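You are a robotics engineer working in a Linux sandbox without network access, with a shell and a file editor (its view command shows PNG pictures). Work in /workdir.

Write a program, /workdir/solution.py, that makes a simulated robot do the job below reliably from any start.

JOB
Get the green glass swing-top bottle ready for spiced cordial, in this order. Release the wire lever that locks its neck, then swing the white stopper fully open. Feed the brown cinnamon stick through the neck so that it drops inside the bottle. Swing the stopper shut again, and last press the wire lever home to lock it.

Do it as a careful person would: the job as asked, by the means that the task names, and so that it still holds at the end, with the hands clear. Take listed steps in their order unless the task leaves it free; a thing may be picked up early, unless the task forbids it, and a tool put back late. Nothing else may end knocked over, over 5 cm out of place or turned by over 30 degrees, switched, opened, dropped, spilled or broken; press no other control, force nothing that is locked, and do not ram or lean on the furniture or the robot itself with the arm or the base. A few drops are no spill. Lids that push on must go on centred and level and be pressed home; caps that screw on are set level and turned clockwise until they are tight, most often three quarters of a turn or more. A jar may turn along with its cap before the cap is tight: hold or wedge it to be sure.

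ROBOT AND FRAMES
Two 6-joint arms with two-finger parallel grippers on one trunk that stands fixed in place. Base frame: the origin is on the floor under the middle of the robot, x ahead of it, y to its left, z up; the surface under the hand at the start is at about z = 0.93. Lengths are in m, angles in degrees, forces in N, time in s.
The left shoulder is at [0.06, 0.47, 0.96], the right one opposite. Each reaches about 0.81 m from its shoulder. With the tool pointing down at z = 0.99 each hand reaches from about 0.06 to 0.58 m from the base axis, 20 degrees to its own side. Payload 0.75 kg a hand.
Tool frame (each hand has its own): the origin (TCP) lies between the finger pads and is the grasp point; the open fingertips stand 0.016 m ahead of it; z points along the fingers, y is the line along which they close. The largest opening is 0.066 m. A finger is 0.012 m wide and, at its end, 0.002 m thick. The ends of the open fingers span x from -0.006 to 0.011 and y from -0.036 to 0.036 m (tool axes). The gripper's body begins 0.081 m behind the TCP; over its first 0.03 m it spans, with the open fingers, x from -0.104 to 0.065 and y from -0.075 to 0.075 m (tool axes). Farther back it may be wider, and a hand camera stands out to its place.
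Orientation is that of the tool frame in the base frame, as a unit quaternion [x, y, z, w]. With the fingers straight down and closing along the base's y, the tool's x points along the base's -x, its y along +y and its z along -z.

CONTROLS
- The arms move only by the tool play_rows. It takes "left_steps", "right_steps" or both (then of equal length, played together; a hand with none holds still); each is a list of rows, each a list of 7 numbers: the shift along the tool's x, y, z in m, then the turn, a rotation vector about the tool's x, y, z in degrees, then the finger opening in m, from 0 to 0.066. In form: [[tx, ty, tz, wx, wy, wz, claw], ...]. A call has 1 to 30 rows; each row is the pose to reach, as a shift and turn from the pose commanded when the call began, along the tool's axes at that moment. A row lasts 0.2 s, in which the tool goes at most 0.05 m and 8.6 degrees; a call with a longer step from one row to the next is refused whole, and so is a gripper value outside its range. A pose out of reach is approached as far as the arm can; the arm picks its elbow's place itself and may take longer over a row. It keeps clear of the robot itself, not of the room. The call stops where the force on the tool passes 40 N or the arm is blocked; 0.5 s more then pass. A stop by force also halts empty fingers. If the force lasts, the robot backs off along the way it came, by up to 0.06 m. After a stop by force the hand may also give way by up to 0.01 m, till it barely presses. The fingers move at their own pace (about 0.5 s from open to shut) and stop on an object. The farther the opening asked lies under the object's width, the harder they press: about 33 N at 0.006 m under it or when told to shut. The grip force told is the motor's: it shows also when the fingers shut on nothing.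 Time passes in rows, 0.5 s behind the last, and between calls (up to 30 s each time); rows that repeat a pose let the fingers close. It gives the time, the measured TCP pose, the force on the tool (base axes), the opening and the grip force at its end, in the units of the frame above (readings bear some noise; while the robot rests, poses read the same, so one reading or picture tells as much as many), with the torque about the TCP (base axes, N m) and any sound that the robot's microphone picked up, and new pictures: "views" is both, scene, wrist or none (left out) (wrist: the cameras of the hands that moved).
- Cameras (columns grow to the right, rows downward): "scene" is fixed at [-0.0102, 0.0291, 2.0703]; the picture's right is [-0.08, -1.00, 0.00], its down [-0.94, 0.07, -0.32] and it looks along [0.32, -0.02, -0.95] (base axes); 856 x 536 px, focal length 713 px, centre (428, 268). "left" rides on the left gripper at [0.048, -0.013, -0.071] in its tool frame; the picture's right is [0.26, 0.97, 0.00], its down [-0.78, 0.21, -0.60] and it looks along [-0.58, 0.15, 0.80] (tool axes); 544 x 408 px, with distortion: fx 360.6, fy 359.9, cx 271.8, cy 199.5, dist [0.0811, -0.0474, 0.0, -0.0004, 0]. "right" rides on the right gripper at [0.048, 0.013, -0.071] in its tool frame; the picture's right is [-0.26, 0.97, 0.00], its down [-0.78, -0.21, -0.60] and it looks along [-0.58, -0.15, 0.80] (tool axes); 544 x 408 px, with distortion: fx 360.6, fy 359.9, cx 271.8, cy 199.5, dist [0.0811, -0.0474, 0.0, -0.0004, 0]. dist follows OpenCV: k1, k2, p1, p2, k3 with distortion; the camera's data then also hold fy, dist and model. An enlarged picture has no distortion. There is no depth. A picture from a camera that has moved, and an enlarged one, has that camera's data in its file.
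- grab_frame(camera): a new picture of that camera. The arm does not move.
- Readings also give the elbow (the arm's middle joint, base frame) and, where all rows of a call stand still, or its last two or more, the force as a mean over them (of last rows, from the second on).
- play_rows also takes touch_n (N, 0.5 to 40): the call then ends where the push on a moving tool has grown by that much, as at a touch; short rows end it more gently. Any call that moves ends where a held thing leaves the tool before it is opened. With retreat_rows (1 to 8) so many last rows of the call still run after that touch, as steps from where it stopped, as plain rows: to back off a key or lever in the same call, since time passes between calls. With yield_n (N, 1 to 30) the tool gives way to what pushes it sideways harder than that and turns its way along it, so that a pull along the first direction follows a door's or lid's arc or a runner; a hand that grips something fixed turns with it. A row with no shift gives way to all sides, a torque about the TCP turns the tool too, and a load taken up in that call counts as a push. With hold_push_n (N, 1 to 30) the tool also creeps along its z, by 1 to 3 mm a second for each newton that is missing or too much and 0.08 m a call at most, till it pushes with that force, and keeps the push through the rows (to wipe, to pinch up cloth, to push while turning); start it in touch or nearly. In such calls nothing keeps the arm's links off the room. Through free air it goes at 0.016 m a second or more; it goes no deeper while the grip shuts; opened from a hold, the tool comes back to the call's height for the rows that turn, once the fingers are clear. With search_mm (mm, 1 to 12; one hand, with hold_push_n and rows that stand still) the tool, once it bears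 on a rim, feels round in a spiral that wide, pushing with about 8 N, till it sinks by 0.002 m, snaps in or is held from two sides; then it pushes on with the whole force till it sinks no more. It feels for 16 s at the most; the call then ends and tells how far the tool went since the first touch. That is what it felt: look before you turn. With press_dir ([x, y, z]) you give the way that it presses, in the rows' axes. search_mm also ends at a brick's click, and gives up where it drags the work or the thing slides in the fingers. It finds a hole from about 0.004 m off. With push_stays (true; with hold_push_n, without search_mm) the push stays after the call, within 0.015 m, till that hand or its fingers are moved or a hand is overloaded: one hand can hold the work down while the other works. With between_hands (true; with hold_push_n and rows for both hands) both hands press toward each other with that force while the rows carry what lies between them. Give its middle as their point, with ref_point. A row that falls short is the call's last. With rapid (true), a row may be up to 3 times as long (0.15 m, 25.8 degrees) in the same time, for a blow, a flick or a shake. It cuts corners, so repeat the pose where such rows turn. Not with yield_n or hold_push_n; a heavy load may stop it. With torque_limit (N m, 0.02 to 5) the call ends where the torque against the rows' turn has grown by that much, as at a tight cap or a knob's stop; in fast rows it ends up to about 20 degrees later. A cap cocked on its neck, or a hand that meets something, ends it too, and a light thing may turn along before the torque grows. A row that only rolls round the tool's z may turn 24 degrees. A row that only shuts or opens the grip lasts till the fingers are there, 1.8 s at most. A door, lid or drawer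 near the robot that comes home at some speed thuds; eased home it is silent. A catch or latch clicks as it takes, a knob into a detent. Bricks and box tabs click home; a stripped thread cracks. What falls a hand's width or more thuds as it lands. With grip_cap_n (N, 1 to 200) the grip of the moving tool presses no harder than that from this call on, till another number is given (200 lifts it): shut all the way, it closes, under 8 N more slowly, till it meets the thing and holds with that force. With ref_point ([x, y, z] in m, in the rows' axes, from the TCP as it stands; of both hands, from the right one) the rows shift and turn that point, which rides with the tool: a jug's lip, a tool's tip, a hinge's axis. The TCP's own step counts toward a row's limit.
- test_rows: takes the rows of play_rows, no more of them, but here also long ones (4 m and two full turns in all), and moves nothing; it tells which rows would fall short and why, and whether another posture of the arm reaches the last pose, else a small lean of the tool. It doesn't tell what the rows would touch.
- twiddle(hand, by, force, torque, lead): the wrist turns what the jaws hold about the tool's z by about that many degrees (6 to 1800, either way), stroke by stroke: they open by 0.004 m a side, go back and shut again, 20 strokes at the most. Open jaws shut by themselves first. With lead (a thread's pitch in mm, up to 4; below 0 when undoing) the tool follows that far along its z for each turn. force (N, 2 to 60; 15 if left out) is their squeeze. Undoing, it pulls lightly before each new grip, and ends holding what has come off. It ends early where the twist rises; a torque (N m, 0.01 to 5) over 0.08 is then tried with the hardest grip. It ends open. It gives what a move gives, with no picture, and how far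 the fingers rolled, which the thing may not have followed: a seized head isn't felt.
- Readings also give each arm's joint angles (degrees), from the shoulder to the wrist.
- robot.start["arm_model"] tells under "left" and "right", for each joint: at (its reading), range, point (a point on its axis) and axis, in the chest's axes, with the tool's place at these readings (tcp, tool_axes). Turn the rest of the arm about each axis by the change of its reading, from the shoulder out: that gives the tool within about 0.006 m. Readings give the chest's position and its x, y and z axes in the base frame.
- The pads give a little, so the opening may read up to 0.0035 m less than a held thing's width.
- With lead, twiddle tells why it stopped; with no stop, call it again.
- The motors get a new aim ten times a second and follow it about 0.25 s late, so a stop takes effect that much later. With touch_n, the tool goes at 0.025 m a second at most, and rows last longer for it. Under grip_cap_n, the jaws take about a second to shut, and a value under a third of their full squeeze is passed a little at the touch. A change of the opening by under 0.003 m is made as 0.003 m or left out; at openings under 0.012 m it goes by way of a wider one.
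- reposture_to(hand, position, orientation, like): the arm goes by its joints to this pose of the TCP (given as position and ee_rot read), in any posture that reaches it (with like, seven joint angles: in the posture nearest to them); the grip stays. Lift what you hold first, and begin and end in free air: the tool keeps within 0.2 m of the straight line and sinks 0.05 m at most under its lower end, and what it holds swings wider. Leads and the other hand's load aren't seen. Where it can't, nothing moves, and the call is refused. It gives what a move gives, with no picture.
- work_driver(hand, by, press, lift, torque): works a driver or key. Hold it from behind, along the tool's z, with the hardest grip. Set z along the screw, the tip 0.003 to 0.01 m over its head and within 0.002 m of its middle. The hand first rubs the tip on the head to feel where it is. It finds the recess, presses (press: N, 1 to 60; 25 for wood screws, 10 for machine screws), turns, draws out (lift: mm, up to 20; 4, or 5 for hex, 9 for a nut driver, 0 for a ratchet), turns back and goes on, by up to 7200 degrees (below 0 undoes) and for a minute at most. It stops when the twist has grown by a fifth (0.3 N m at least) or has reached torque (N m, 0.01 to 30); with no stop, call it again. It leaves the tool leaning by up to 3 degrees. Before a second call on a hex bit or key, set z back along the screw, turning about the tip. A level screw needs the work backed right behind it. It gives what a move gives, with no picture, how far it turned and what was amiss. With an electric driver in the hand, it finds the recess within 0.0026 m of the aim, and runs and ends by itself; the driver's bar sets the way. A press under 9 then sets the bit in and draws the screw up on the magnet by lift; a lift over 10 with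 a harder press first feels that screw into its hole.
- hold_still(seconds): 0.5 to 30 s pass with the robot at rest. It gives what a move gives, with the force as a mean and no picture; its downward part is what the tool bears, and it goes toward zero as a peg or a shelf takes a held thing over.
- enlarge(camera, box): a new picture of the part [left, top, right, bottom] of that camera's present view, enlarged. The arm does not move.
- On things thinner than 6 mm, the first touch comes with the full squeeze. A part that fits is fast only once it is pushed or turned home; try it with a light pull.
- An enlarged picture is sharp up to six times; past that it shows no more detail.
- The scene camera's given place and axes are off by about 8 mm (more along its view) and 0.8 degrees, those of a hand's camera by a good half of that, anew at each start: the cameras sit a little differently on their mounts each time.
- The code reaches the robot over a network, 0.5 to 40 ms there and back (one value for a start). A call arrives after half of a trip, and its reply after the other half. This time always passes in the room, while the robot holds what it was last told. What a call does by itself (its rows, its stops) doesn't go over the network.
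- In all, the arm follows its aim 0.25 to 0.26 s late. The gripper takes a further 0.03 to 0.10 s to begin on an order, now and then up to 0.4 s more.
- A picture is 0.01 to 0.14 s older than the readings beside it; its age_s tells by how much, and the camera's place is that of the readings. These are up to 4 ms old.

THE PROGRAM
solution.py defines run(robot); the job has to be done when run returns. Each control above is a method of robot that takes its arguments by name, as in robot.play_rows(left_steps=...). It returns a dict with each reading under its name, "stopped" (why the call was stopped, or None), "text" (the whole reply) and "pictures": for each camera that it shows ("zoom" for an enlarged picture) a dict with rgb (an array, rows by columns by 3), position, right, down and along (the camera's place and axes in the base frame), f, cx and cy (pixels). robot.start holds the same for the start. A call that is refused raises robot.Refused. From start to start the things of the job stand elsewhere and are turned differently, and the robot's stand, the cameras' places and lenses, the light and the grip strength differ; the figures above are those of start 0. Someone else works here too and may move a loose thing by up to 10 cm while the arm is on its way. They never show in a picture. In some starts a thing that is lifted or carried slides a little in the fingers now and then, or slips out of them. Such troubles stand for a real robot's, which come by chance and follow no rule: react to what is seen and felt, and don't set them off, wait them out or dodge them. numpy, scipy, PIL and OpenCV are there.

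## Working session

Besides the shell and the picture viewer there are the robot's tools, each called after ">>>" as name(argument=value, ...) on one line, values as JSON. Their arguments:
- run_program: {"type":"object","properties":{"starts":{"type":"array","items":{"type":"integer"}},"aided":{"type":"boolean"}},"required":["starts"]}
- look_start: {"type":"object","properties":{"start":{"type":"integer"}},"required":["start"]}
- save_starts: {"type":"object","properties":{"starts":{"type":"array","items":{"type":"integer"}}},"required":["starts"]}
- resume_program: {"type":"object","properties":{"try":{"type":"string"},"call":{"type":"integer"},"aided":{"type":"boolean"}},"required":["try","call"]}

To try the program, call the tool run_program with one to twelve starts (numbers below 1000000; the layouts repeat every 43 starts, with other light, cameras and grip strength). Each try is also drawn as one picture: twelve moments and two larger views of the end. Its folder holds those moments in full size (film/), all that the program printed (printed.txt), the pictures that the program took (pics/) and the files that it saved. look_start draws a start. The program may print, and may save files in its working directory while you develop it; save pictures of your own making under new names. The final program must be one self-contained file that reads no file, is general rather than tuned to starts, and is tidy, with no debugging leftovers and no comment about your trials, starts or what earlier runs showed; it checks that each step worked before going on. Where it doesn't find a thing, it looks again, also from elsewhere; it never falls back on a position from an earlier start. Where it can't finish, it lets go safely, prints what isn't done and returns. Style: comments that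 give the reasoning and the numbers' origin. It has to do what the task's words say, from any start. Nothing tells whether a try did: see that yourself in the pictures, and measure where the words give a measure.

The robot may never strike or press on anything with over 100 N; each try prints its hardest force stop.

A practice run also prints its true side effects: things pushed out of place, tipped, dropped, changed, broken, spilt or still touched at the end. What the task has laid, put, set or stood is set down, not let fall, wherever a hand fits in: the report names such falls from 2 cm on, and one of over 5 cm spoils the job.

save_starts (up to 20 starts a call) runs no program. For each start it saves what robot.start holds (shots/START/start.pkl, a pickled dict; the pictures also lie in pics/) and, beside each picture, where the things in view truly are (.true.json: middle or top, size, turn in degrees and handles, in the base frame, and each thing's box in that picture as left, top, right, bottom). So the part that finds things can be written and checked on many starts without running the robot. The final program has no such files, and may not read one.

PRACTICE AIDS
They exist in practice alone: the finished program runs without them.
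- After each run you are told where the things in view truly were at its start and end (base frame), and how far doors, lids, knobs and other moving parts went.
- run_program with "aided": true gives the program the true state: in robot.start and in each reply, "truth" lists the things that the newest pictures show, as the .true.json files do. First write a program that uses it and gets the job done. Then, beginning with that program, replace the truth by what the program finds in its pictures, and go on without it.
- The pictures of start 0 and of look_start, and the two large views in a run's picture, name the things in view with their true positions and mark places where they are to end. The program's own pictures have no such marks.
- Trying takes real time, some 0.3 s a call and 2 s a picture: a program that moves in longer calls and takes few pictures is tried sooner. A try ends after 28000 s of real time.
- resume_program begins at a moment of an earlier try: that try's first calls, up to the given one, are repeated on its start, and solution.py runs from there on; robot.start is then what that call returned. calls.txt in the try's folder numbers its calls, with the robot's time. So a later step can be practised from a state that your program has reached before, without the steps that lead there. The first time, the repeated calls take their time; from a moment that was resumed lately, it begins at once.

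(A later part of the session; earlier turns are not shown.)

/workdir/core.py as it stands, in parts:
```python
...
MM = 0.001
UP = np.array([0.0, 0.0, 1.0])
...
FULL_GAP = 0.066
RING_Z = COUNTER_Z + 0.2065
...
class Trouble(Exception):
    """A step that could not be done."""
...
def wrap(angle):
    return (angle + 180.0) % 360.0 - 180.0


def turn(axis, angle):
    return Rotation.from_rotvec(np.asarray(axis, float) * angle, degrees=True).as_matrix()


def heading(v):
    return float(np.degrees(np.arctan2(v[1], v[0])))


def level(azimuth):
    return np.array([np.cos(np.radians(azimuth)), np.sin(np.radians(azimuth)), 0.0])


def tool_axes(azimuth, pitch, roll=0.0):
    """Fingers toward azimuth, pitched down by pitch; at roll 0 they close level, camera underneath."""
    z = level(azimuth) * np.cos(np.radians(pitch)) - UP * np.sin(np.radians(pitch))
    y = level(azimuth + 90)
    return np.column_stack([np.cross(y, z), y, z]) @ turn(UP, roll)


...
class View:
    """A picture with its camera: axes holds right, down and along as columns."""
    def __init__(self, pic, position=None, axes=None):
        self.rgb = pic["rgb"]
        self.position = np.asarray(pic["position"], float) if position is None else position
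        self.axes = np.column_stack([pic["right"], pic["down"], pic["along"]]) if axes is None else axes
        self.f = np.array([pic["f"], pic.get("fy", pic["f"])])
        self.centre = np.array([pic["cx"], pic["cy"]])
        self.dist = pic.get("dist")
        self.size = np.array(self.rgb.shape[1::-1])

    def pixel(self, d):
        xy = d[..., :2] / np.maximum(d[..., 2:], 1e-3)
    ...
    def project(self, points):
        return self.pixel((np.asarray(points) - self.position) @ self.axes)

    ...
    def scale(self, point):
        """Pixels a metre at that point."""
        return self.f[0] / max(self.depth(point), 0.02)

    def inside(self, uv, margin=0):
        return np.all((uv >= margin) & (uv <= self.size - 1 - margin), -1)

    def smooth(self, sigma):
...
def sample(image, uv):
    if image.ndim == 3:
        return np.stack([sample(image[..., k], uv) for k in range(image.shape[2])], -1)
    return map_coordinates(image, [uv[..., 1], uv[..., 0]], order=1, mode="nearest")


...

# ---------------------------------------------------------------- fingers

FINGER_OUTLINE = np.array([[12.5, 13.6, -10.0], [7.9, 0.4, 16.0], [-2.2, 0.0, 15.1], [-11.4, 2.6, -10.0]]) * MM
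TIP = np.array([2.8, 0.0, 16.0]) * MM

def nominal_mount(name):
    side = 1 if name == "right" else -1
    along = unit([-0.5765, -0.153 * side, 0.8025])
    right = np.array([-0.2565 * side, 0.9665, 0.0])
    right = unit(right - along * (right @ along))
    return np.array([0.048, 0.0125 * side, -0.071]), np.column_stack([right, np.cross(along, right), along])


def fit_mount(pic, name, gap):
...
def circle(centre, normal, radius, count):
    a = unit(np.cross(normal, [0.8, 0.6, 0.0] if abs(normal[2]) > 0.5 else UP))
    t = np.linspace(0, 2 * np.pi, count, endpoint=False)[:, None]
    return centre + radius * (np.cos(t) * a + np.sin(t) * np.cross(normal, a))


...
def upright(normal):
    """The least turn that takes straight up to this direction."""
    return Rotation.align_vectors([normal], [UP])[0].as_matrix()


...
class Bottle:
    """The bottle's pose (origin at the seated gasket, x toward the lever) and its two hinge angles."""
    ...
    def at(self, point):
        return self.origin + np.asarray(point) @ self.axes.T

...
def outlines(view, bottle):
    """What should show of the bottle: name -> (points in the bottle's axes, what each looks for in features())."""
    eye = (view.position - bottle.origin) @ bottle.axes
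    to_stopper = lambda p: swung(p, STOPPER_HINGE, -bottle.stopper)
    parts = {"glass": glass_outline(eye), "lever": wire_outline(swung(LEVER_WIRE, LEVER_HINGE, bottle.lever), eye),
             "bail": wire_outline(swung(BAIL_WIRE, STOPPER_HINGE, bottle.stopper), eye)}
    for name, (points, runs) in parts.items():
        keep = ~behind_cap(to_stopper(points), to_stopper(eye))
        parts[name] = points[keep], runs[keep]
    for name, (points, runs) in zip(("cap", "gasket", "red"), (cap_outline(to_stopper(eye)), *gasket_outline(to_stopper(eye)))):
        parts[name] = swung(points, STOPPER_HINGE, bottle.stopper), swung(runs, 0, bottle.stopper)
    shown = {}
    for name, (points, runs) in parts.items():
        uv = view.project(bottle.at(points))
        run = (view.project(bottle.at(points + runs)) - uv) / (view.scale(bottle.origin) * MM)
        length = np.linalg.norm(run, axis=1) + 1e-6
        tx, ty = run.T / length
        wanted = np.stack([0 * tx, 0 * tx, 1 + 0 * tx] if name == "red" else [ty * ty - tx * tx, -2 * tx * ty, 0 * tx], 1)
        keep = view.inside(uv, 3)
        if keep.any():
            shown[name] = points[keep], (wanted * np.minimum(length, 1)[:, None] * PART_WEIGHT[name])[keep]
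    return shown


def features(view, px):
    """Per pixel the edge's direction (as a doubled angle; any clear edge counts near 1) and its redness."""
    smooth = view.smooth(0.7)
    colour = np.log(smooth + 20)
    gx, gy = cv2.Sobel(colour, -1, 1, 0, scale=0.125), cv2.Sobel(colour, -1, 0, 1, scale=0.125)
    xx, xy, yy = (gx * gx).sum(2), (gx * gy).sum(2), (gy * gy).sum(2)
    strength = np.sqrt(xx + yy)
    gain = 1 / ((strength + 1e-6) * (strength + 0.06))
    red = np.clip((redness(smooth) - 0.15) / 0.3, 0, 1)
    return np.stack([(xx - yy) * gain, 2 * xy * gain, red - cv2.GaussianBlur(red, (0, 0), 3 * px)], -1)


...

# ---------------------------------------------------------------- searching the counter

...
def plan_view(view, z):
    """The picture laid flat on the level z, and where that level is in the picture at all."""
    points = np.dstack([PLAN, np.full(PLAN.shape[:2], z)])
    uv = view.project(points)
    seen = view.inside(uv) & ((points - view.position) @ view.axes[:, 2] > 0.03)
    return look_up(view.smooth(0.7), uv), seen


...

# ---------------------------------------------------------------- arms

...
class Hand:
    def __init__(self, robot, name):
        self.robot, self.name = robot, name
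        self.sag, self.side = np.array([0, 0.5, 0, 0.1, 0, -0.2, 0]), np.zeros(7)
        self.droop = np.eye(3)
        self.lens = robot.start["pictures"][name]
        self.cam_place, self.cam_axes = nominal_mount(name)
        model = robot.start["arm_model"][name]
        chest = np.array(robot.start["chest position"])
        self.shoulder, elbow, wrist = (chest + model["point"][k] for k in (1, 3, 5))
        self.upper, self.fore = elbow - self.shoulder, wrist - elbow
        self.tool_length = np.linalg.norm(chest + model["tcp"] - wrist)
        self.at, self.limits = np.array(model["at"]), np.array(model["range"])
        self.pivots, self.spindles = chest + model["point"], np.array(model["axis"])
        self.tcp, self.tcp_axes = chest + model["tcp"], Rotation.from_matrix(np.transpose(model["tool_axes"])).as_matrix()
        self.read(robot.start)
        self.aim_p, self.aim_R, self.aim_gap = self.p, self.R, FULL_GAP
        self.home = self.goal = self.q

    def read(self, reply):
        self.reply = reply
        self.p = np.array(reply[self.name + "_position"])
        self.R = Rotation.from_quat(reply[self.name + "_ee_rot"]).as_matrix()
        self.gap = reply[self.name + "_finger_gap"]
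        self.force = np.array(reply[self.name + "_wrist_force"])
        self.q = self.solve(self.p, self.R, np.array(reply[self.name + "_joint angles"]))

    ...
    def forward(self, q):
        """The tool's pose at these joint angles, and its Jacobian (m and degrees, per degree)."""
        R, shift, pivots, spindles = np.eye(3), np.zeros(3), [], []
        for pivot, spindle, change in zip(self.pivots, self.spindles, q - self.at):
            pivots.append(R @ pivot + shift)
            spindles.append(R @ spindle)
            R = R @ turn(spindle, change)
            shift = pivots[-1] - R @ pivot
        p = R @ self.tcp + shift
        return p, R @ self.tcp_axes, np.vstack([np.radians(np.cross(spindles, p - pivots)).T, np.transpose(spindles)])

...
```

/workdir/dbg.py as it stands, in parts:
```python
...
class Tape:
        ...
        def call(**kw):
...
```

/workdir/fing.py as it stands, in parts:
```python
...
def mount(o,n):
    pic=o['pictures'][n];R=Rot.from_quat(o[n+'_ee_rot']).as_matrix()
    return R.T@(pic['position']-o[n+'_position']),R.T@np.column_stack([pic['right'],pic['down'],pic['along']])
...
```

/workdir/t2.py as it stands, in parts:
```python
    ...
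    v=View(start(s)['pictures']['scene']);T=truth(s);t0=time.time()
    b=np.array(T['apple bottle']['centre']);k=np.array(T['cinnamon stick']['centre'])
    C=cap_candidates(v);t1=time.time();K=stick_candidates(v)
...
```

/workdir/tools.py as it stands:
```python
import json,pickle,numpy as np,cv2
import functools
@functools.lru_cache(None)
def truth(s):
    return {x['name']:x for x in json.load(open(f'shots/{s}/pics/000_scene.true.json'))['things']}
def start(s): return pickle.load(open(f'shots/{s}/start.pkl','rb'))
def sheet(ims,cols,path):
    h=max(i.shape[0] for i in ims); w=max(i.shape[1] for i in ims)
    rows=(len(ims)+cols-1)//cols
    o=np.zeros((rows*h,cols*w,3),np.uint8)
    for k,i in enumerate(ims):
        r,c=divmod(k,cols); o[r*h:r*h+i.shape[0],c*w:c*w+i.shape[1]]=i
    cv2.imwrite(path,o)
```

```bash
cd /workdir; mkdir -p src old; cp core.py old/core_v1.py; cp solution.py old/exp016.py; python3 - <<'E'
s=open('core.py').read()
a=s.index('# ---------------------------------------------------------------- fingers')
b=s.index('# ---------------------------------------------------------------- searching the counter')
c=s.index('# ---------------------------------------------------------------- arms')
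open('src/1_base.py','w').write(s[:a]);open('src/2_bottle.py','w').write(s[a:b]);open('src/3_search.py','w').write(s[b:c])
E
cat > src/4_arm.py <<'E'
# ---------------------------------------------------------------- arms

# Degrees by which each joint, shoulder to wrist, trails its command through friction and hangs
# below it through weight (measured by reversing each joint). SAG is only the first guess.
FRICTION = np.array([0.1, 0.75, 0.0, 0.33, 0.12, 0.15, 0.1])
SAG = np.array([0.0, 0.5, 0.0, 0.1, 0.0, -0.2, 0.0])
# Upper arm and forearm span 0.606 m. Near that, joint friction reads as over 40 N and stops a call.
EASY_REACH, FULL_REACH = 0.56, 0.59
WRIST_DOWN, WRIST_UP = 1, -1


def between(pose, other, step, swing):
    """Evenly spaced poses after pose up to other, at most step (m) and swing (degrees) apart."""
    (p0, R0), (p1, R1) = pose, other
    spin = Rotation.from_matrix(R0.T @ R1).as_rotvec(degrees=True)
    count = int(np.ceil(max(np.linalg.norm(p1 - p0) / step, np.linalg.norm(spin) / swing, 1e-6)))
    return [(p0 + (p1 - p0) * t, R0 @ turn(spin, t)) for t in np.arange(1, count + 1) / count]


class Arm:
    """One arm's kinematics, and moves that make up for its soft joints. A pose is (position, axes)."""

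    def __init__(self, robot, name):
        self.robot, self.name = robot, name
        self.inward = 1 if name == "right" else -1
        model, chest = robot.start["arm_model"][name], np.array(robot.start["chest position"])
        self.at, self.limits = np.array(model["at"]), np.array(model["range"])
        self.pivots, self.spindles = chest + model["point"], np.array(model["axis"])
        self.tcp = chest + model["tcp"]
        self.tcp_axes = Rotation.from_matrix(np.transpose(model["tool_axes"])).as_matrix()
        self.shoulder, elbow, wrist = self.pivots[[1, 3, 5]]
        self.upper, self.fore, self.tool_length = elbow - self.shoulder, wrist - elbow, np.linalg.norm(self.tcp - wrist)
        self.sag, self.way, self.sounds = SAG, np.zeros(7), []
        self.read(robot.start)
        self.home = self.goal = self.q
        self.aim, self.aim_gap = (self.p, self.R), FULL_GAP

    def read(self, reply):
        self.p = np.array(reply[self.name + "_position"])
        self.R = Rotation.from_quat(reply[self.name + "_ee_rot"]).as_matrix()
        self.gap = reply[self.name + "_finger_gap"]
        # The joints are told to 0.1 degrees only; the pose pins them down more finely.
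        self.q = self.solve((self.p, self.R), np.array(reply[self.name + "_joint angles"]))
        self.sounds.append(str(reply.get("heard", "")))

    def stretch(self, pose):
        """From the shoulder to the wrist."""
        return pose[0] - pose[1][:, 2] * self.tool_length - self.shoulder

    def posture(self, pose, bend, reach=EASY_REACH):
        """Elbow-up joint angles for a pose with the wrist bent that way, or None if it is not well in reach."""
        a, b, wrist = np.linalg.norm(self.upper), np.linalg.norm(self.fore), self.stretch(pose)
        d = np.linalg.norm(wrist)
        if not 0.15 < d < reach:
            return None
        upper = rise(wrist) + np.degrees(np.arccos((a * a + d * d - b * b) / (2 * a * d)))
        fore = rise(wrist) - np.degrees(np.arccos((b * b + d * d - a * a) / (2 * b * d)))
        hand = (turn(UP, heading(wrist)) @ turn([0, -1, 0], fore)).T @ pose[1] @ turn([0, -1, 0], 90)
        twist, roll = np.degrees([np.arctan2(bend * hand[1, 0], -bend * hand[2, 0]),
                                  np.arctan2(bend * hand[0, 1], bend * hand[0, 2])])
        upper_at, fore_at = (np.degrees(np.arctan2(v[2], v[0])) for v in (self.upper, self.fore))
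        q = np.array([self.inward * heading(wrist), self.at[1] + upper_at - upper, 0.0,
                      self.at[3] + upper - fore - upper_at + fore_at, self.inward * twist,
                      bend * np.degrees(np.arccos(np.clip(hand[0, 0], -1, 1))), self.inward * roll])
        return q if self.allows(q, 8.0 if reach == EASY_REACH else 1.0) else None

    def allows(self, q, margin):
        """Whether every joint keeps that far from its stops (the third one is fixed)."""
        return bool(np.delete((q > self.limits[:, 0] + margin) & (q < self.limits[:, 1] - margin), 2).all())

    def chain(self, q):
        """The tool's pose at these joint angles, and its Jacobian (m and degrees, per degree)."""
        R, shift, pivots, spindles = np.eye(3), np.zeros(3), [], []
        for pivot, spindle, change in zip(self.pivots, self.spindles, q - self.at):
            pivots.append(R @ pivot + shift)
            spindles.append(R @ spindle)
            R = R @ turn(spindle, change)
            shift = pivots[-1] - R @ pivot
        p = R @ self.tcp + shift
        return (p, R @ self.tcp_axes), np.vstack([np.radians(np.cross(spindles, p - pivots)).T, np.transpose(spindles)])

    def pose_at(self, q):
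        return self.chain(q)[0]

    def solve(self, pose, q):
        """The joint angles for a pose that lie next to q, by Newton steps (3 mm count as a degree)."""
        weight = np.repeat([300.0, 1.0], 3)
        for _ in range(12):
            (p, R), jacobian = self.chain(q)
            miss = np.r_[pose[0] - p, Rotation.from_matrix(pose[1] @ R.T).as_rotvec(degrees=True)]
            step = np.linalg.lstsq(jacobian * weight[:, None], miss * weight, rcond=1e-3)[0]
            q = q + step * min(1.0, 20.0 / (np.abs(step).max() + 1e-9))
            if np.abs(step).max() < 0.01:
                break
        return q

    def play(self, poses, gap, **options):
        """Command these poses, in rows and calls no longer than the robot takes."""
        poses = [pose for a, b in zip([self.aim] + poses, poses) for pose in between(a, b, 0.045, 8.0)]
        for first in range(0, len(poses), 30):
            (p0, R0), part = self.aim, poses[first:first + 30]
            rows = [[*R0.T @ (p - p0), *Rotation.from_matrix(R0.T @ R).as_rotvec(degrees=True), gap] for p, R in part]
            reply = self.robot.play_rows(**{self.name + "_steps": np.array(rows).tolist()}, **options)
            self.read(reply)
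            self.aim, self.aim_gap = part[-1], gap
            if reply["stopped"]:
                self.aim, self.goal = self.pose_at(self.q - self.sag + self.way * FRICTION), self.q
                raise Trouble(f"the {self.name} arm was stopped: {reply['stopped']}")

    def follow(self, waypoints, step=0.025, swing=5.0, gap=None, free=True):
        """Go through these poses, each joint commanded ahead by its friction and above its sag.

        A free move starts where the arm is and learns the sag from where it ends. A move in
        contact goes on from the last goal, so that its push builds up, and learns nothing."""
        q = turning_point = self.q if free else self.goal
        way, commands = self.way, []
        for a, b in zip([self.pose_at(q)] + waypoints, waypoints):
            for pose in between(a, b, step, swing):
                q = self.solve(pose, q)
                if np.linalg.norm(self.stretch(pose)) > FULL_REACH + 0.01 or not self.allows(q, 0.5):
                    raise Trouble(f"the {self.name} arm cannot reach that far")
                moved = np.abs(q - turning_point) > 0.05
                way, turning_point = np.where(moved, np.sign(q - turning_point), way), np.where(moved, q, turning_point)
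                commands.append(self.pose_at(q - self.sag + way * FRICTION))
        self.goal, self.way = q, way
        self.play(commands + commands[-1:], self.aim_gap if gap is None else gap)
        if free:
            self.sag = self.sag + 0.8 * np.clip(self.q - self.goal, -1, 1)

    def move(self, pose, **options):
        self.follow([pose], **options)

    def settle(self, pose, within=1.2 * MM, **options):
        """Move, then correct until the readings are on the pose."""
        for _ in range(4):
            self.move(pose, **options)
            if np.linalg.norm(pose[0] - self.p) < within:
                break

    def shift(self, by, **options):
        self.move((self.p + by, self.pose_at(self.goal)[1]), **options)

    def lower(self, clear, limit):
        """Go down until the tool stalls on something, then take the push off again.

        Friction swamps the force reading, but the joints tell: 5 mm of lag is about 3 N."""
        p, R = self.pose_at(self.goal)
        for depth in np.arange(max(clear, 5 * MM), limit, 5 * MM):
            before = self.p[2]
            self.move((p - UP * depth, R), step=4 * MM, free=False)
            if self.p[2] - (p[2] - depth) > 5 * MM and before - self.p[2] < 2 * MM:
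                self.play([self.pose_at(self.q - self.sag + self.way * FRICTION)] * 2, self.aim_gap)
                self.goal = self.q
                return
        raise Trouble("the counter was not felt")

    def set_gap(self, gap, **options):
        self.play([self.aim] * 3, gap, **options)

    def glide(self, q, **options):
        """Go by the joints, 3.5 degrees a row at the arm and 7 at the wrist."""
        count = int(np.max(np.abs(q - self.q) / np.repeat([3.5, 7.0], [4, 3]))) + 1
        self.follow([self.pose_at(self.q + (q - self.q) * t) for t in np.arange(1, count + 1) / count], 0.04, 8.0, **options)

    def tucked(self, bend):
        """A posture drawn back over the counter's edge, clear of the wall cupboard and the things below it."""
        wrist = self.shoulder + level(20 * self.inward) * 0.25 + UP * 0.29
        R = tool_axes(20 * self.inward, 90) if bend == WRIST_DOWN else tool_axes(60 * self.inward, 0)
        return self.posture((wrist + R[:, 2] * self.tool_length, R), bend)

    def tuck(self, bend):
        """Rows cannot take the wrist through straight, so it is bent the other way by its joints, tucked."""
        if self.q[5] * bend > 0:
            return self.glide(self.tucked(bend))
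        self.glide(self.tucked(-bend))
        self.goal, self.sag, self.aim = self.tucked(bend), SAG, self.pose_at(self.tucked(bend) - SAG)
        reply = self.robot.reposture_to(hand=self.name, position=self.aim[0].tolist(), like=self.goal.tolist(),
                                        orientation=Rotation.from_matrix(self.aim[1]).as_quat().tolist())
        self.read(reply)
        if reply["stopped"] or self.q[5] * bend < 0:
            raise Trouble(f"the {self.name} wrist did not turn over")

    def travel(self, pose, bend):
        q = self.posture(pose, bend, FULL_REACH)
        if q is None:
            raise Trouble(f"the {self.name} arm cannot reach that far")
        self.tuck(bend)
        self.glide(q)
        self.settle(pose, 3 * MM)


class Hand(Arm):
    """An arm with its camera.

    The readings are off by some millimetres and degrees, differently for each arm and posture. So each
    hand keeps its own idea of where the bottle is, and of how its tool droops from the reading."""

    def __init__(self, robot, name):
        super().__init__(robot, name)
        self.droop, self.bottle = np.eye(3), None
        self.lens = robot.start["pictures"][name]
        self.mount = nominal_mount(name)

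    def calibrate(self, pic):
        place, axes, share = fit_mount(pic, self.name, FULL_GAP)
        if share > 0.75:
            self.mount = place, axes
        return share

    def pose_for(self, point, R, on=TIP):
        """The reading at which the tool's point `on` is at point, with the tool's true axes R."""
        return point - R @ on, self.droop.T @ R

    def point(self, on):
        return self.p + self.droop @ self.R @ on

    def view_of(self, pic):
        view = View(pic, self.point(self.mount[0]), self.droop @ self.R @ self.mount[1])
        for side in (-1, 1):
            view.hide(self.p + ((FINGER_SHADOW + [0, self.gap / 2, 0]) * [1, side, 1]) @ (self.droop @ self.R).T)
        return view

    def look(self, point, half):
        return self.view_of(enlarge(self.robot, self.name, self.view_of(self.lens), point, half))


def enlarge(robot, camera, view, point, half):
    """A new picture of what lies within half (m) of point, or as near to that as the camera's field allows."""
    reach = np.minimum(half * view.scale(point) * view.size / view.size[1], view.size / 2)
    middle = np.clip(view.project(point), reach, view.size - reach)
    box = [int(round(v)) for v in (*(middle - reach), *(middle + reach))]
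    return robot.enlarge(camera=camera, box=box)["pictures"]["zoom"]


E
python3 - <<'E'
s=open('src/1_base.py').read()
s=s.replace('''def level(azimuth):''','''def rise(v):
    return float(np.degrees(np.arctan2(v[2], np.hypot(v[0], v[1]))))


def level(azimuth):''')
s=s.replace('''        self.size = np.array(self.rgb.shape[1::-1])
''','''        self.size = np.array(self.rgb.shape[1::-1])
        self.clear = np.ones(self.rgb.shape[:2], np.float32)
''')
s=s.replace('''    def inside(self, uv, margin=0):
        return np.all((uv >= margin) & (uv <= self.size - 1 - margin), -1)
''','''    def hide(self, corners):
        """Mark the part of the picture that a convex body with these corners covers."""
        hull = cv2.convexHull(np.round(self.project(corners)).astype(np.int32))
        cv2.fillConvexPoly(self.clear, hull, 0.0)
        cv2.polylines(self.clear, [hull], True, 0.0, int(1.5 * MM * self.scale(corners[0])) + 1)

    def shows(self, uv):
        return sample(self.clear, uv) * np.all((uv >= 3) & (uv <= self.size - 4), -1) > 0.5
''')
open('src/1_base.py','w').write(s)
s=open('src/2_bottle.py').read()
s=s.replace('''TIP = np''','''FINGER_SHADOW = np.vstack([FINGER_OUTLINE, np.array([[16.0, 23.8, -30.0], [-18.7, 4.7, -30.0], [-18.7, 23.8, -30.0]]) * MM])
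TIP = np''')
s=s.replace("view.inside(uv, 3)","view.shows(uv)")
s=s.replace("3 * px)], -1)","3 * px)], -1) * view.clear[..., None]")
open('src/2_bottle.py','w').write(s)
s=open('src/3_search.py').read()
s=s.replace("view.inside(uv)","view.shows(uv)")
open('src/3_search.py','w').write(s)
E
cat > build.sh <<'E'
cat src/[0-9]*.py > core.py
E
sh build.sh; python3 - <<'E'
from dbg import *
class Rb: start=start(0)
for n in ('left','right'):
    h=Hand(Rb,n)
    for bend in (1,-1):
        q=h.tucked(bend);print(n,bend,q.round(0),h.pose_at(q)[0])
    rng=np.random.default_rng(0);e=[]
    for i in range(300):
        q=h.home+rng.uniform(-1,1,7)*[60,40,0,40,160,0,160];q[5]=rng.uniform(-95,110)
        P=h.pose_at(q);q2=h.posture(P,np.sign(q[5]),FULL_REACH)
        if q2 is not None: e.append(np.r_[np.linalg.norm(h.pose_at(q2)[0]-P[0])*1000,np.abs(q2-q).max()])
    print(len(e),np.median(e,0),np.max(e,0))
    h.calibrate(h.lens);v=h.view_of(h.lens);im=v.rgb[:,:,::-1].copy();im[v.clear<0.5,2]+=90;cv2.imwrite(f'tmp/{n}.png',im)
sheet([cv2.imread(f'tmp/{n}.png') for n in ('left','right')],2,'tmp/a.png')
E
```

```text
left 1 [ 20. -21.   0. 113.  -0.  88.  -0.] [0.2953 0.3844 1.0504]
left -1 [ 20. -21.   0. 113. -87. -40.  87.] [0.395  0.2116 1.2502]
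289 [0.1289 0.0821] [  0.193  294.0347]
right 1 [ 20. -21.   0. 113.   0.  88.  -0.] [ 0.2951 -0.3845  1.0503]
right -1 [ 20. -21.   0. 113. -87. -40.  87.] [ 0.3949 -0.2114  1.2501]
289 [0.1165 0.0899] [  0.2521 294.2917]
```

View /workdir/tmp/a.png

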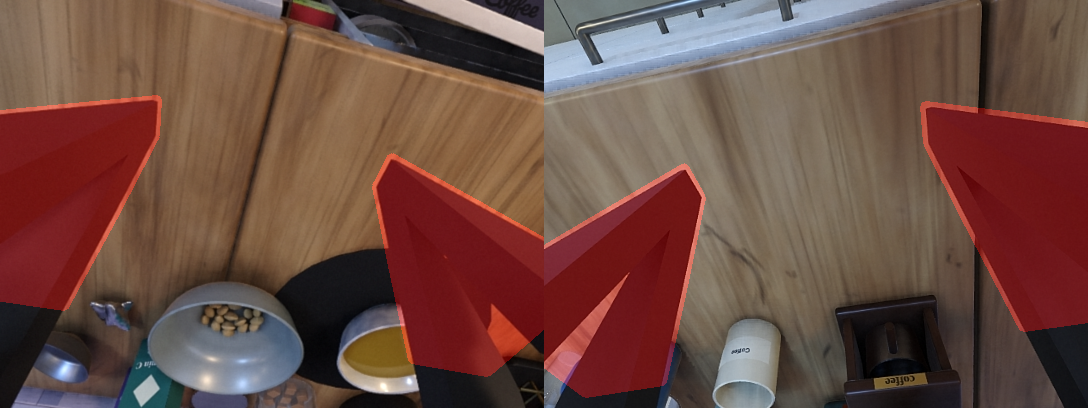

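```bash
cd /workdir; sed -i 's/np.array(\[\[16.0, 23.8, -30.0\], \[-18.7, 4.7, -30.0\], \[-18.7, 23.8, -30.0\]\])/np.array([[18.7, 31.4, -45.0], [-24.2, 6.2, -45.0], [-24.2, 31.4, -45.0]])/' src/2_bottle.py
cat > src/5_job.py <<'E'
# ---------------------------------------------------------------- the job

# The body (68 mm) is wider than the jaws, so the bottle is held by its shoulder, below the lever.
HOLD_DEPTH, HOLD_POINT, HOLD_GAP = 65 * MM, np.array([2.8, 0.0, 4.0]) * MM, 54 * MM
LIFT = 20 * MM
GOOD_FIT = 0.3
# Headings of the fingers from the lever's: holding, at the stopper, and at the lever or over the mouth.
HOLD_SIDE, STOPPER_SIDE, LEVER_SIDE = -45.0, 90.0, 125.0


def hold_pose(hand, origin, azimuth, back=0.0):
    """Level fingers round the bottle's shoulder, or drawn back and a little up from there."""
    R = tool_axes(azimuth, 0)
    return hand.pose_for(origin - UP * (HOLD_DEPTH - 0.2 * back) - R[:, 2] * back, R, HOLD_POINT)


def hold_range(hand, origin):
    """The least and greatest heading in which the hand can hold a bottle there, keeping to its own side."""
    for reach in (EASY_REACH, FULL_REACH - 0.005):
        headings = [a for a in np.arange(-20.0, 101.0, 2.5) * hand.inward
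                    if all(hand.posture(hold_pose(hand, origin, a, back), WRIST_UP, reach) is not None for back in (0, 0.05))]
        if headings:
            return np.array([min(headings), max(headings)])
    return None


def flat_distance(a, b):
    return float(np.hypot(*(a - b)[:2]))


class Job:
    def __init__(self, robot):
        self.robot = robot
        self.left, self.right = Hand(robot, "left"), Hand(robot, "right")
        self.holding = False

    def sight(self, hand, reach=0.012, lever=1.0, stopper=0.5, standing=True):
        """Fit the bottle anew in this hand's camera. A standing bottle also shows how the hand droops."""
        guess = hand.bottle
        view = hand.look(guess.at([0, 0, -18 * MM]), 0.05 + 0.5 * reach)
        bottle = fit_bottle(view, guess, reach, 4.0, lever, stopper)
        if bottle is None or bottle.score < GOOD_FIT or np.linalg.norm(bottle.origin - guess.origin) > reach + 0.012:
            raise Trouble("the bottle was not seen where it should be")
        if standing:
            fix = upright(bottle.axes[:, 2]).T
            hand.droop, bottle = fix @ hand.droop, bottle.moved(spin=fix, about=hand.p)
        hand.bottle = bottle
        return bottle

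    # ------------------------------------------------------------ moving the bottle

    def swivel(self, hand, azimuth, back):
        """Go round the bottle to that heading, at a distance that allows for the arm's errors."""
        origin, now = hand.bottle.origin, heading(hand.R[:, 2])
        distance = flat_distance(hand.point(HOLD_POINT), origin)
        steps = np.linspace(0, 1, int(abs(azimuth - now) / 5) + 2)[1:]
        hand.follow([hold_pose(hand, origin, now + (azimuth - now) * t, distance + (back - distance) * t) for t in steps], swing=6)

    def come_near(self, hand):
        """From afar, straight toward the bottle."""
        origin = hand.bottle.origin
        hand.travel(hold_pose(hand, origin, heading(origin - hand.shoulder), 0.11), WRIST_UP)
        self.sight(hand, 0.04)

    def take_hold(self, hand, azimuth):
        if abs(azimuth - heading(hand.R[:, 2])) > 8:
            if flat_distance(hand.point(HOLD_POINT), hand.bottle.origin) < 0.05:
                hand.move(hold_pose(hand, hand.bottle.origin, heading(hand.R[:, 2]), 0.07), step=0.012)
            self.swivel(hand, azimuth, 0.07)
            self.sight(hand, 0.03)
        if flat_distance(hand.point(HOLD_POINT), hand.bottle.origin) > 0.05:
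            hand.settle(hold_pose(hand, hand.bottle.origin, azimuth, 0.04))
            self.sight(hand, 0.02)
        # The open jaws clear the glass by 6 mm a side; shut off-centre they would tilt the bottle.
        for _ in range(3):
            hand.settle(hold_pose(hand, hand.bottle.origin, azimuth), step=0.01)
            self.sight(hand)
            if np.linalg.norm(hand.point(HOLD_POINT) + UP * HOLD_DEPTH - hand.bottle.origin) < 3 * MM:
                break
        hand.set_gap(0.0)
        self.holding = True
        if abs(hand.gap - HOLD_GAP) > 7 * MM:
            raise Trouble("the jaws did not shut on the bottle's shoulder")

    def let_go(self, hand):
        hand.set_gap(FULL_GAP)
        self.holding = False

    def stroke(self, hand, grip, place, spin):
        """Take the bottle at the heading grip, carry it just off the counter to place, turned by spin, and set it down."""
        self.take_hold(hand, grip)
        start = hand.bottle.origin
        way = np.r_[(place - start)[:2], 0.0]
        hand.settle(hold_pose(hand, start + UP * LIFT, grip), 3 * MM, step=0.005)
        steps = np.linspace(0, 1, int(max(abs(spin) / 4, np.linalg.norm(way) / 0.012)) + 2)[1:]
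        hand.follow([hold_pose(hand, start + UP * LIFT + way * t, grip + spin * t) for t in steps])
        hand.settle(hold_pose(hand, start + UP * LIFT + way, grip + spin), 3 * MM)
        hand.lower(LIFT / 2, LIFT + 0.04)
        self.let_go(hand)
        hand.bottle = hand.bottle.moved(hand.point(HOLD_POINT) + UP * HOLD_DEPTH - start, turn(UP, spin), start)
        self.sight(hand, 0.02)

    def bring(self, hand, place, facing, turning_place):
        """Stand the bottle at place with its lever toward facing; what one stroke can't turn is turned at turning_place."""
        for _ in range(4):
            origin, spin = hand.bottle.origin, wrap(facing - hand.bottle.facing)
            if flat_distance(origin, place) < 0.02 and abs(spin) < 8:
                return
            here, there, midway = (hold_range(hand, p) for p in (origin, place, turning_place))
            if here is None or there is None:
                raise Trouble("the bottle is out of reach")
            if not there[0] - here[1] - 5 < spin < there[1] - here[0] + 5:
                # Of the two ways round, take the one that leaves least to do beyond two strokes.
                least, most = midway[0] - here[1] + there[0] - midway[1], midway[1] - here[0] + there[1] - midway[0]
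                spin = min(spin, spin - 360 * np.sign(spin), key=lambda s: abs(2 * s - least - most))
                share = np.clip((spin - least) / (most - least), 0, 1)
                spin = midway[0] - here[1] + share * (np.ptp(midway) + np.ptp(here))
                goal, there = turning_place, midway
            else:
                goal = place
            # Both ends of the stroke keep equally far, in proportion, from the ends of their ranges.
            share = np.clip((spin - there[0] + here[1]) / (np.ptp(there) + np.ptp(here) + 1e-6), 0, 1)
            self.stroke(hand, here[1] - share * np.ptp(here), goal, there[0] - here[1] + share * (np.ptp(there) + np.ptp(here)))
        raise Trouble("the bottle did not come to stand as wanted")
E
sh build.sh
cat > dbg.py <<'E'
from core import *
import core
from tools import *
import pickle,os,glob,sys
np.set_printoptions(precision=4, suppress=True, linewidth=160)
def load(path):
    d=json.load(open(path+'.json')); d={k:(np.array(v) if isinstance(v,list) else v) for k,v in d.items()}; d['rgb']=cv2.imread(path+'.png')[:,:,::-1].copy(); return d
def dots(im,uv,col=(0,255,0)):
    for p in np.reshape(uv,(-1,2)):
        if np.all(np.abs(p)<5000): cv2.circle(im,tuple(np.round(p).astype(int)),1,col,-1)
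def things(t):
    if isinstance(t,dict): t=t.get('things',t)
    return {x['name']:x for x in t} if t else {}
def tr(t,short=0):
    T=things(t);o=''
    for k,n in (('apple bottle wire lever','lever'),('apple bottle stopper','stopper')):
        if k in T: o+=f" {n[0].upper()}{T[k]['now']:.0f}"
    for k in ('apple bottle','cinnamon stick')[:2-short]:
        if k in T: o+=f" {(np.array(T[k]['centre'])*1000).round().astype(int)} y{wrap(T[k]['yaw']-90):.0f} t{T[k]['tilt']}"
    return o
CNT=[0];TAPE=[None]
def save(im,name):
    CNT[0]+=1;cv2.imwrite(f'v{CNT[0]:02d}_{name}.png',im)
def scene(robot,c,half=0.06):
    v=View(enlarge(robot,'scene',View(robot.start['pictures']['scene']),c,half));save(cv2.resize(v.rgb[:,:,::-1],(544,340)),'scene');print('scene',tr(robot.last_truth));return v
def show(run,cols=4,first=0,last=None,scale=0.75,pick=None):
    f=sorted(glob.glob(f'runs/{run}*/v*.png'),key=lambda x:int(x.split('/v')[-1].split('_')[0]))
    f=[x for x in f if int(x.split('/v')[-1].split('_')[0]) in pick] if pick else f[first:last];ims=[]
    for x in f:
        im=cv2.resize(cv2.imread(x),None,fx=scale,fy=scale,interpolation=cv2.INTER_AREA);cv2.putText(im,x.split('/')[-1][:-4],(4,16),0,0.55,(0,255,255),2);ims.append(im)
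    sheet(ims,cols,'tmp/a.png')
def draw(view,b):
    im=view.rgb[:,:,::-1].copy()
    if b is not None:
      for (k,(p,d)),col in zip(outlines(view,b).items(),((255,255,0),(0,255,255),(255,0,255),(255,0,0),(0,255,0))):
        dots(im,view.project(b.at(p)),col)
    return im
def bs(b):
    return f"{(b.origin*1000).round().astype(int)} tilt {np.degrees(b.axes[:2,2]).round(1)} psi {b.facing:.0f} L{b.lever:.0f} S{b.stopper:.0f} ={b.score:.2f}"
def tape(run):
    f=open(glob.glob(f'/workdir/runs/{run}*/tape.pkl')[0],'rb');items=[]
    try:
        while True: items.append(pickle.load(f))
    except EOFError: pass
    return items
class Tape:
    """records replies; when resumed, replays those of the run named in tmp/resume.txt"""
    def __init__(self,robot):
        self.r=robot;self.Refused=robot.Refused;self.queue=[];self.n=0;self.last_truth=None
        self.start=robot.start;TAPE[0]=self
        self.f=open('tape.pkl','wb')
        if robot.start['time']>0:
            name,call=open('/workdir/tmp/resume.txt').read().split()
            items=tape(name)
            self.start=items[0];self.queue=items[1:int(call)+1]
            self.out=sys.stdout;sys.stdout=open(os.devnull,'w')
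        pickle.dump(self.start,self.f);self.f.flush();self.last_truth=self.start.get('truth')
    def __getattr__(self,name):
        def call(**kw):
            if self.queue:
                n,rep=self.queue.pop(0)
                if not self.queue: sys.stdout=self.out;print('-- live from call',self.n+2)
                if n!=name: sys.stdout=self.out;raise SystemExit(f'tape mismatch {n} {name} {self.n}')
            else: rep=getattr(self.r,name)(**kw)
            self.n+=1;pickle.dump((name,rep),self.f);self.f.flush()
            if rep.get('truth'): self.last_truth=rep['truth']
            if rep.get('stopped') or rep.get('heard'): print(f'#{self.n}','STOP' if rep.get('stopped') else '',rep.get('stopped') or '',rep.get('heard') or '')
            return rep
        return call
def hook():
    fit=core.fit_bottle
    def fit_bottle(v,b,reach,*a):
        n=fit(v,b,reach,*a);T=TAPE[0]
        pickle.dump((v,b,(reach,*a),things(T.last_truth)),open(f'look{CNT[0]+1:02d}.pkl','wb'))
        save(draw(v,n),'b')
        print(f'#{T.n} v{CNT[0]}',*(['none'] if n is None else ['d',((n.origin-b.origin)*1000).round().astype(int),bs(n)]),'|',tr(T.last_truth,1))
        return n
    core.fit_bottle=fit_bottle
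    follow=Arm.follow
    def logged(h,*a,**k):
        try: follow(h,*a,**k)
        finally: open('moves.txt','a').write(f"#{TAPE[0].n} {h.name[0]} p={h.p} e={((h.p-h.pose_at(h.goal)[0])*1000).round(1)} gap={h.gap} q={h.q.round(0)} sag={h.sag.round(1)} {k}\n")
    Arm.follow=logged
    for cls,names in ((Job,[n for n in vars(Job) if n[0]!='_' and n not in('sight','swivel','let_go')]),):
        for n in names:
            def wrapit(f,n):
                def g(self,*a,**k):
                    print(f'#{TAPE[0].n}',n,*[np.round(x,3) if isinstance(x,(float,np.ndarray)) else getattr(x,'name','') for x in a]);return f(self,*a,**k)
                return g
            setattr(cls,n,wrapit(getattr(cls,n),n))
E
cat > solution.py <<'E'
import sys
sys.path.insert(0,'/workdir')
from dbg import *
def shot(h,name):
    rep=h.robot.grab_frame(camera=h.name);v=h.view_of(rep['pictures'][h.name])
    pickle.dump((v,h.p,h.R,h.gap,h.mount,things(h.robot.last_truth)),open(f'look{CNT[0]+1:02d}.pkl','wb'));save(v.rgb[:,:,::-1],name);print(name,h.p,h.gap,tr(h.robot.last_truth))
def run(robot):
    robot=Tape(robot);hook()
    T=things(robot.start['truth']);b=T['apple bottle'];c=np.array([*b['centre'][:2],RING_Z]);psi=wrap(b['yaw']-90)
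    k=np.array(T['cinnamon stick']['centre']);kh=T['cinnamon stick']['yaw']+90
    J=Job(robot);L,R=J.left,J.right
    for h in (L,R): h.calibrate(h.lens)
    L.bottle=Bottle(c,turn(UP,psi))
    J.come_near(L)
    spot=np.array([0.42,0.04,RING_Z])
    J.bring(L,spot,-20.0,spot)
    J.take_hold(L,L.bottle.facing-45)
    az=heading(k-R.shoulder);az=az+(kh-az+90)%180-90;A=tool_axes(az,90)
    R.travel(R.pose_for(k+UP*0.1+A[:,0]*0.06,A),WRIST_DOWN);shot(R,'high')
    R.settle(R.pose_for(k+UP*0.03+A[:,0]*0.012,A));shot(R,'low')
    R.lower(0.02,0.07);shot(R,'touch')
    R.set_gap(0.0,grip_cap_n=12);shot(R,'grip')
    R.shift(UP*0.05,step=0.01);shot(R,'lift')
    B=tool_axes(105,0);P=R.pose_for(spot+UP*0.01-B[:,2]*0.12,B);q=R.posture(P,WRIST_DOWN);print(q,R.q)
    R.shift(UP*0.1);p0,q0=R.p,R.q
    R.follow([(p0+(P[0]-p0)*t,R.pose_at(q0+(q-q0)*t)[1]) for t in np.linspace(0,1,25)[1:]],swing=7);shot(R,'level')
    R.settle(R.pose_for(spot+UP*0.01-B[:,2]*0.06,B));shot(R,'near')
    scene(robot,spot,0.08)
E
```

```text
(no output)
```

>>> run_program(starts=[0], aided=true)

```text
start 0: the program ran to its end; ended at 121 s after 87 calls; force stops 0; side effects: swing bottle was pushed out of place; cinnamon is still touched; swing bottle is still touched; picture: runs/017_start0/film.png
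truly, at the start (base frame, m): apple bottle wire lever middle [0.337, -0.028, 1.107], turned to -0.0 degrees (shut 0.0, open 60.0); apple bottle stopper middle [0.354, -0.032, 1.142], turned to -0.0 degrees (shut 0.0, open 130.0); cinnamon stick middle [0.425, -0.225, 0.934], turned 40.0 degrees; apple bottle middle [0.353, -0.032, 1.032], turned -103.0 degrees; coffee mill crank middle [0.66, -0.506, 1.119], turned to -0.0 degrees (shut 0.0, open 360.0); pistachio middle [0.603, 0.485, 0.942], turned -120.0 degrees; pistachio middle [0.603, 0.509, 0.942], turned -100.0 degrees; pistachio middle [0.613, 0.497, 0.941], turned -86.0 degrees; pistachio middle [0.619, 0.474, 0.942], turned -68.0 degrees; pistachio middle [0.617, 0.527, 0.942], turned 174.0 degrees; pistachio middle [0.626, 0.484, 0.941], turned -33.0 degrees; grey bowl middle [0.635, 0.497, 0.962], turned 0.0 degrees; pistachio middle [0.624, 0.516, 0.941], turned -148.0 degrees; pistachio middle [0.634, 0.469, 0.942], turned 30.0 degrees; pistachio middle [0.636, 0.497, 0.941], turned 92.0 degrees; pistachio middle [0.635, 0.531, 0.943], turned 116.0 degrees
truly, at the end (base frame, m): apple bottle wire lever middle [0.442, 0.041, 1.109], turned to 0.0 degrees (shut 0.0, open 60.0); apple bottle stopper middle [0.425, 0.047, 1.144], turned to -0.0 degrees (shut 0.0, open 130.0); cinnamon stick middle [0.437, -0.026, 1.156], turned -161.0 degrees; apple bottle middle [0.427, 0.046, 1.034], turned 69.0 degrees; drawer unit top drawer middle [0.469, 0.068, 0.762], slid to 0.0 (shut 0.0, open 0.4); foil ball middle [0.669, 0.352, 0.941], turned 3.0 degrees; tea strainer middle [0.761, 0.24, 0.94], turned -80.0 degrees
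truly, parts that move: apple bottle wire lever turns from 0 (shut) to 60 (open) degrees: -0 at the start, -0 to -0 on the way, 0 at the end; apple bottle stopper turns from 0 (shut) to 130 (open) degrees: -0 at the start, -0 to -0 on the way, -0 at the end; coffee mill crank turns from 0 (shut) to 360 (open) degrees: -0 at the start, -0 to -0 on the way, -0 at the end; baking cabinet top drawer slides from 0 (shut) to 400 (open) mm: 0 at the start, 0 to 0 on the way, 0 at the end; drawer unit top drawer slides from 0 (shut) to 400 (open) mm: 0 at the start, 0 to 0 on the way, 0 at the end
#0 come_near left
#6 v1 d [-14  -8   4] [ 339  -40 1140] tilt [-0.5 -1.1] psi 166 L-1 S-0 =0.50 |  L-0 S-0 [ 353  -32 1032] y167 t0
#6 bring left [0.42  0.04  1.136] -20.0 [0.42  0.04  1.136]
#6 stroke left -84.872 [0.42  0.04  1.136] 87.985
#6 take_hold left -84.872
#8 v2 d [-2  2 -7] [ 338  -36 1135] tilt [ 0.2 -0.2] psi 165 L1 S-0 =0.53 |  L-0 S-0 [ 353  -32 1032] y167 t0
#11 v3 d [ 1 -1  1] [ 339  -37 1136] tilt [-0.6  0.6] psi 164 L-0 S-0 =0.52 |  L-0 S-0 [ 353  -32 1032] y167 t0
#13 v4 d [1 1 0] [ 340  -37 1135] tilt [ 0.4 -0.1] psi 164 L-1 S0 =0.47 |  L-0 S-0 [ 353  -32 1032] y167 t0
#26 v5 d [-2  3 -1] [ 416   42 1142] tilt [-1.4  1.1] psi -108 L-1 S0 =0.47 |  L-0 S-0 [ 427   47 1032] y-108 t0
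#26 stroke left -84.28 [0.42  0.04  1.136] 88.226
#26 take_hold left -84.28
#29 v6 d [ -4   0 -10] [ 414   41 1132] tilt [ 1.5 -1.5] psi -109 L-0 S-0 =0.58 |  L-0 S-0 [ 427   47 1032] y-108 t0
#33 v7 d [1 0 0] [ 414   42 1135] tilt [ 0.2 -0.1] psi -109 L-0 S-0 =0.53 |  L-0 S-0 [ 427   47 1032] y-108 t0
#35 v8 d [ 1  1 -1] [ 414   43 1134] tilt [0.1 0.2] psi -109 L-0 S-1 =0.49 |  L-0 S-0 [ 427   47 1032] y-108 t0
#47 v9 d [-3  3 -3] [ 416   42 1142] tilt [-1.5  1.3] psi -20 L-1 S-1 =0.46 |  L-0 S-0 [ 428   47 1032] y-21 t0
#47 take_hold left -65.412
#50 v10 d [-3 -2 -7] [ 414   39 1135] tilt [ 1.3 -1.1] psi -22 L-1 S-1 =0.48 |  L-0 S-0 [ 428   47 1032] y-21 t0
#53 v11 d [1 0 0] [ 414   40 1137] tilt [ 0.1 -0.2] psi -22 L-2 S-1 =0.42 |  L-0 S-0 [ 428   47 1032] y-21 t0
#58 v12 d [ 1  1 -1] [ 415   41 1137] tilt [-0.3  0.1] psi -22 L-2 S-1 =0.40 |  L-0 S-0 [ 428   47 1032] y-21 t0
high [ 0.3885 -0.181   1.0526] 0.066  L0 S-0 [ 427   46 1033] y-21 t0 [ 425 -225  934] y-50 t0
low [ 0.419  -0.2182  0.9789] 0.066  L0 S-0 [ 427   46 1033] y-21 t1 [ 425 -225  934] y-50 t0
touch [ 0.4185 -0.2175  0.9487] 0.0656  L0 S-0 [ 427   46 1034] y-21 t1 [ 425 -225  934] y-50 t0
grip [ 0.4181 -0.2173  0.9485] 0.0085  L0 S-0 [ 427   46 1034] y-21 t1 [ 422 -228  934] y-46 t1
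lift [ 0.4177 -0.2182  0.9976] 0.0085  L0 S-0 [ 427   46 1034] y-21 t1 [ 421 -229  983] y-46 t2
[  22.5663   26.769     0.       73.1862   91.3139   82.548  -100.0286] [35.0283 15.4     0.     81.5226  0.3038 82.4338 83.72  ]
level [ 0.4597 -0.0919  1.1413] 0.0085  L0 S-0 [ 427   46 1034] y-21 t1 [ 458  -84 1148] y109 t92
near [ 0.4396 -0.0332  1.1497] 0.0085  L0 S-0 [ 427   46 1034] y-21 t1 [ 437  -26 1156] y109 t92
scene  L0 S-0 [ 427   46 1034] y-21 t1 [ 437  -26 1156] y109 t92
```

```bash
cd /workdir; python3 -c "
from dbg import *
show('017',3,12,20,0.9)"; cut -c1-150 runs/017*/moves.txt | sed -n '8,22p;48,70p'
```

```text
#12 l p=[ 0.3385 -0.0335  1.0727] e=[-0.3 -0.  -0.7] gap=0.066 q=[ 49.  17.  -0. 104. -55. -46.  44.] sag=[-0.2  0.9 -0.   0.5 -0.6 -0.1  0.3] {'step'
#15 l p=[ 0.3407 -0.0358  1.0742] e=[  1.6  -3.3 -19. ] gap=0.0513 q=[ 49.  17.   0. 103. -58. -43.  48.] sag=[-0.   1.7 -0.   0.6 -0.6  0.2 -0.1] {'s
#16 l p=[ 0.3404 -0.0342  1.0834] e=[ 1.3 -1.7 -9.8] gap=0.0513 q=[ 49.  16.   0. 103. -58. -43.  48.] sag=[ 0.   2.4 -0.   0.7 -0.7  0.4 -0. ] {'step
#17 l p=[ 0.3397 -0.0326  1.0929] e=[ 0.6 -0.1 -0.3] gap=0.0513 q=[ 49.  15.  -0. 103. -58. -43.  48.] sag=[ 0.   2.4 -0.   0.7 -0.5  0.6  0. ] {'step
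#18 l p=[0.4152 0.0453 1.0981] e=[-0.8  5.5  4.9] gap=0.0515 q=[ 70.  26.   0.  85.  85. -75. -68.] sag=[-0.   1.6 -0.   1.   0.3  0.6  0.1] {}
#19 l p=[0.4163 0.0422 1.0952] e=[0.3 2.4 2. ] gap=0.0515 q=[ 70.  27.  -0.  84.  85. -75. -69.] sag=[-0.1  1.4 -0.   0.6  1.1  0.4 -0.1] {}
#20 l p=[0.4165 0.0405 1.0951] e=[0.5 0.7 1.9] gap=0.0515 q=[ 70.  27.   0.  84.  83. -75. -69.] sag=[-0.1  1.3  0.   0.5  1.1  0.2 -0.2] {}
#21 l p=[0.4154 0.0399 1.0837] e=[-0.6  0.1  0.5] gap=0.0515 q=[ 71.  27.  -0.  86.  83. -75. -67.] sag=[-0.1  1.3  0.   0.5  1.1  0.2 -0.2] {'step': 
#22 l p=[0.4158 0.039  1.081 ] e=[-0.2 -0.8  2.8] gap=0.0515 q=[ 70.  28.  -0.  86.  82. -75. -66.] sag=[-0.1  1.3  0.   0.5  1.1  0.2 -0.2] {'step': 
#23 l p=[0.415  0.0398 1.0808] e=[-1.   0.   7.6] gap=0.0515 q=[ 71.  28.   0.  86.  82. -75. -65.] sag=[-0.1  1.3  0.   0.5  1.1  0.2 -0.2] {'step': 
#27 l p=[0.3438 0.0351 1.0943] e=[ 0.2 -2.4  0.3] gap=0.066 q=[ 79.  24.  -0.  90.  84. -83. -65.] sag=[-0.1  1.6  0.   0.3  0.5  0.3 -0.2] {'step': 0
#28 l p=[0.4057 0.1147 1.0974] e=[-4.4  0.2  3.4] gap=0.066 q=[ 26.   9.  -0. 112. -73. -64.  53.] sag=[-0.   1.  -0.   0.5 -0.1  0.2  0. ] {'swing': 
#30 l p=[0.4077 0.0867 1.0807] e=[-0.7  1.1  0.8] gap=0.066 q=[ 29.  12.   0. 109. -71. -60.  53.] sag=[-0.2  0.9 -0.   0.5 -0.4 -0.1 -0. ] {}
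#31 l p=[0.4082 0.085  1.0813] e=[-0.2 -0.6  1.4] gap=0.066 q=[ 30.  12.   0. 109. -70. -60.  53.] sag=[-0.1  0.8 -0.   0.5 -0.  -0.1 -0.2] {}
#32 l p=[0.4086 0.0859 1.0788] e=[ 0.2  0.3 -1.1] gap=0.066 q=[ 29.  12.  -0. 109. -71. -60.  53.] sag=[-0.1  1.  -0.   0.5 -0.3 -0.2 -0.1] {}
#70 r p=[ 0.418  -0.2177  0.9606] e=[-1.1  0.3  5.6] gap=0.066 q=[35. 17.  0. 87.  0. 76. 84.] sag=[ 0.2  1.3 -0.  -0.3 -0.6  0.1  0.5] {'step': 0.004
#71 r p=[ 0.4181 -0.2176  0.9552] e=[-1.   0.4  5.2] gap=0.066 q=[35. 17.  0. 87.  0. 75. 84.] sag=[ 0.2  1.3 -0.  -0.3 -0.6  0.1  0.5] {'step': 0.004
#72 r p=[ 0.4181 -0.2176  0.9504] e=[-1.   0.4  5.4] gap=0.066 q=[35. 17.  0. 88.  0. 74. 84.] sag=[ 0.2  1.3 -0.  -0.3 -0.6  0.1  0.5] {'step': 0.004
#73 r p=[ 0.4186 -0.2172  0.9485] e=[-0.5  0.8  8.5] gap=0.0652 q=[35. 17. -0. 88.  0. 74. 84.] sag=[ 0.2  1.3 -0.  -0.3 -0.6  0.1  0.5] {'step': 0.00
#78 r p=[ 0.4177 -0.2182  0.9976] e=[-0.4 -0.9 -0.9] gap=0.0085 q=[35. 15.  0. 82.  0. 82. 84.] sag=[ 0.   1.3 -0.  -0.  -0.4  0.1  0.2] {'step': 0.01
#80 r p=[ 0.4156 -0.2181  1.1034] e=[-2.1  0.1  5.8] gap=0.0085 q=[ 35.  16.   0.  61.  -0. 102.  84.] sag=[ 0.2  0.7 -0.  -0.1 -0.5  0.1  0.1] {}
#82 r p=[ 0.4597 -0.0919  1.1413] e=[ 4.5 -0.5 -8. ] gap=0.0085 q=[  22.   27.    0.   73.   91.   82. -100.] sag=[ 0.   1.2 -0.  -0.  -0.8 -0.2  0.3]
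#84 r p=[ 0.4375 -0.0343  1.155 ] e=[-2.2 -0.9  5.7] gap=0.0085 q=[ 29.  29.  -0.  69.  92.  76. -99.] sag=[ 0.   0.8  0.  -0.2 -1.  -0.1  0.3] {}
#85 r p=[ 0.4396 -0.0332  1.1497] e=[-0.1  0.2  0.4] gap=0.0085 q=[ 30.  29.  -0.  69.  93.  75. -99.] sag=[ 0.1  0.7  0.   0.1 -0.6 -0.3 -0.1] {}
```

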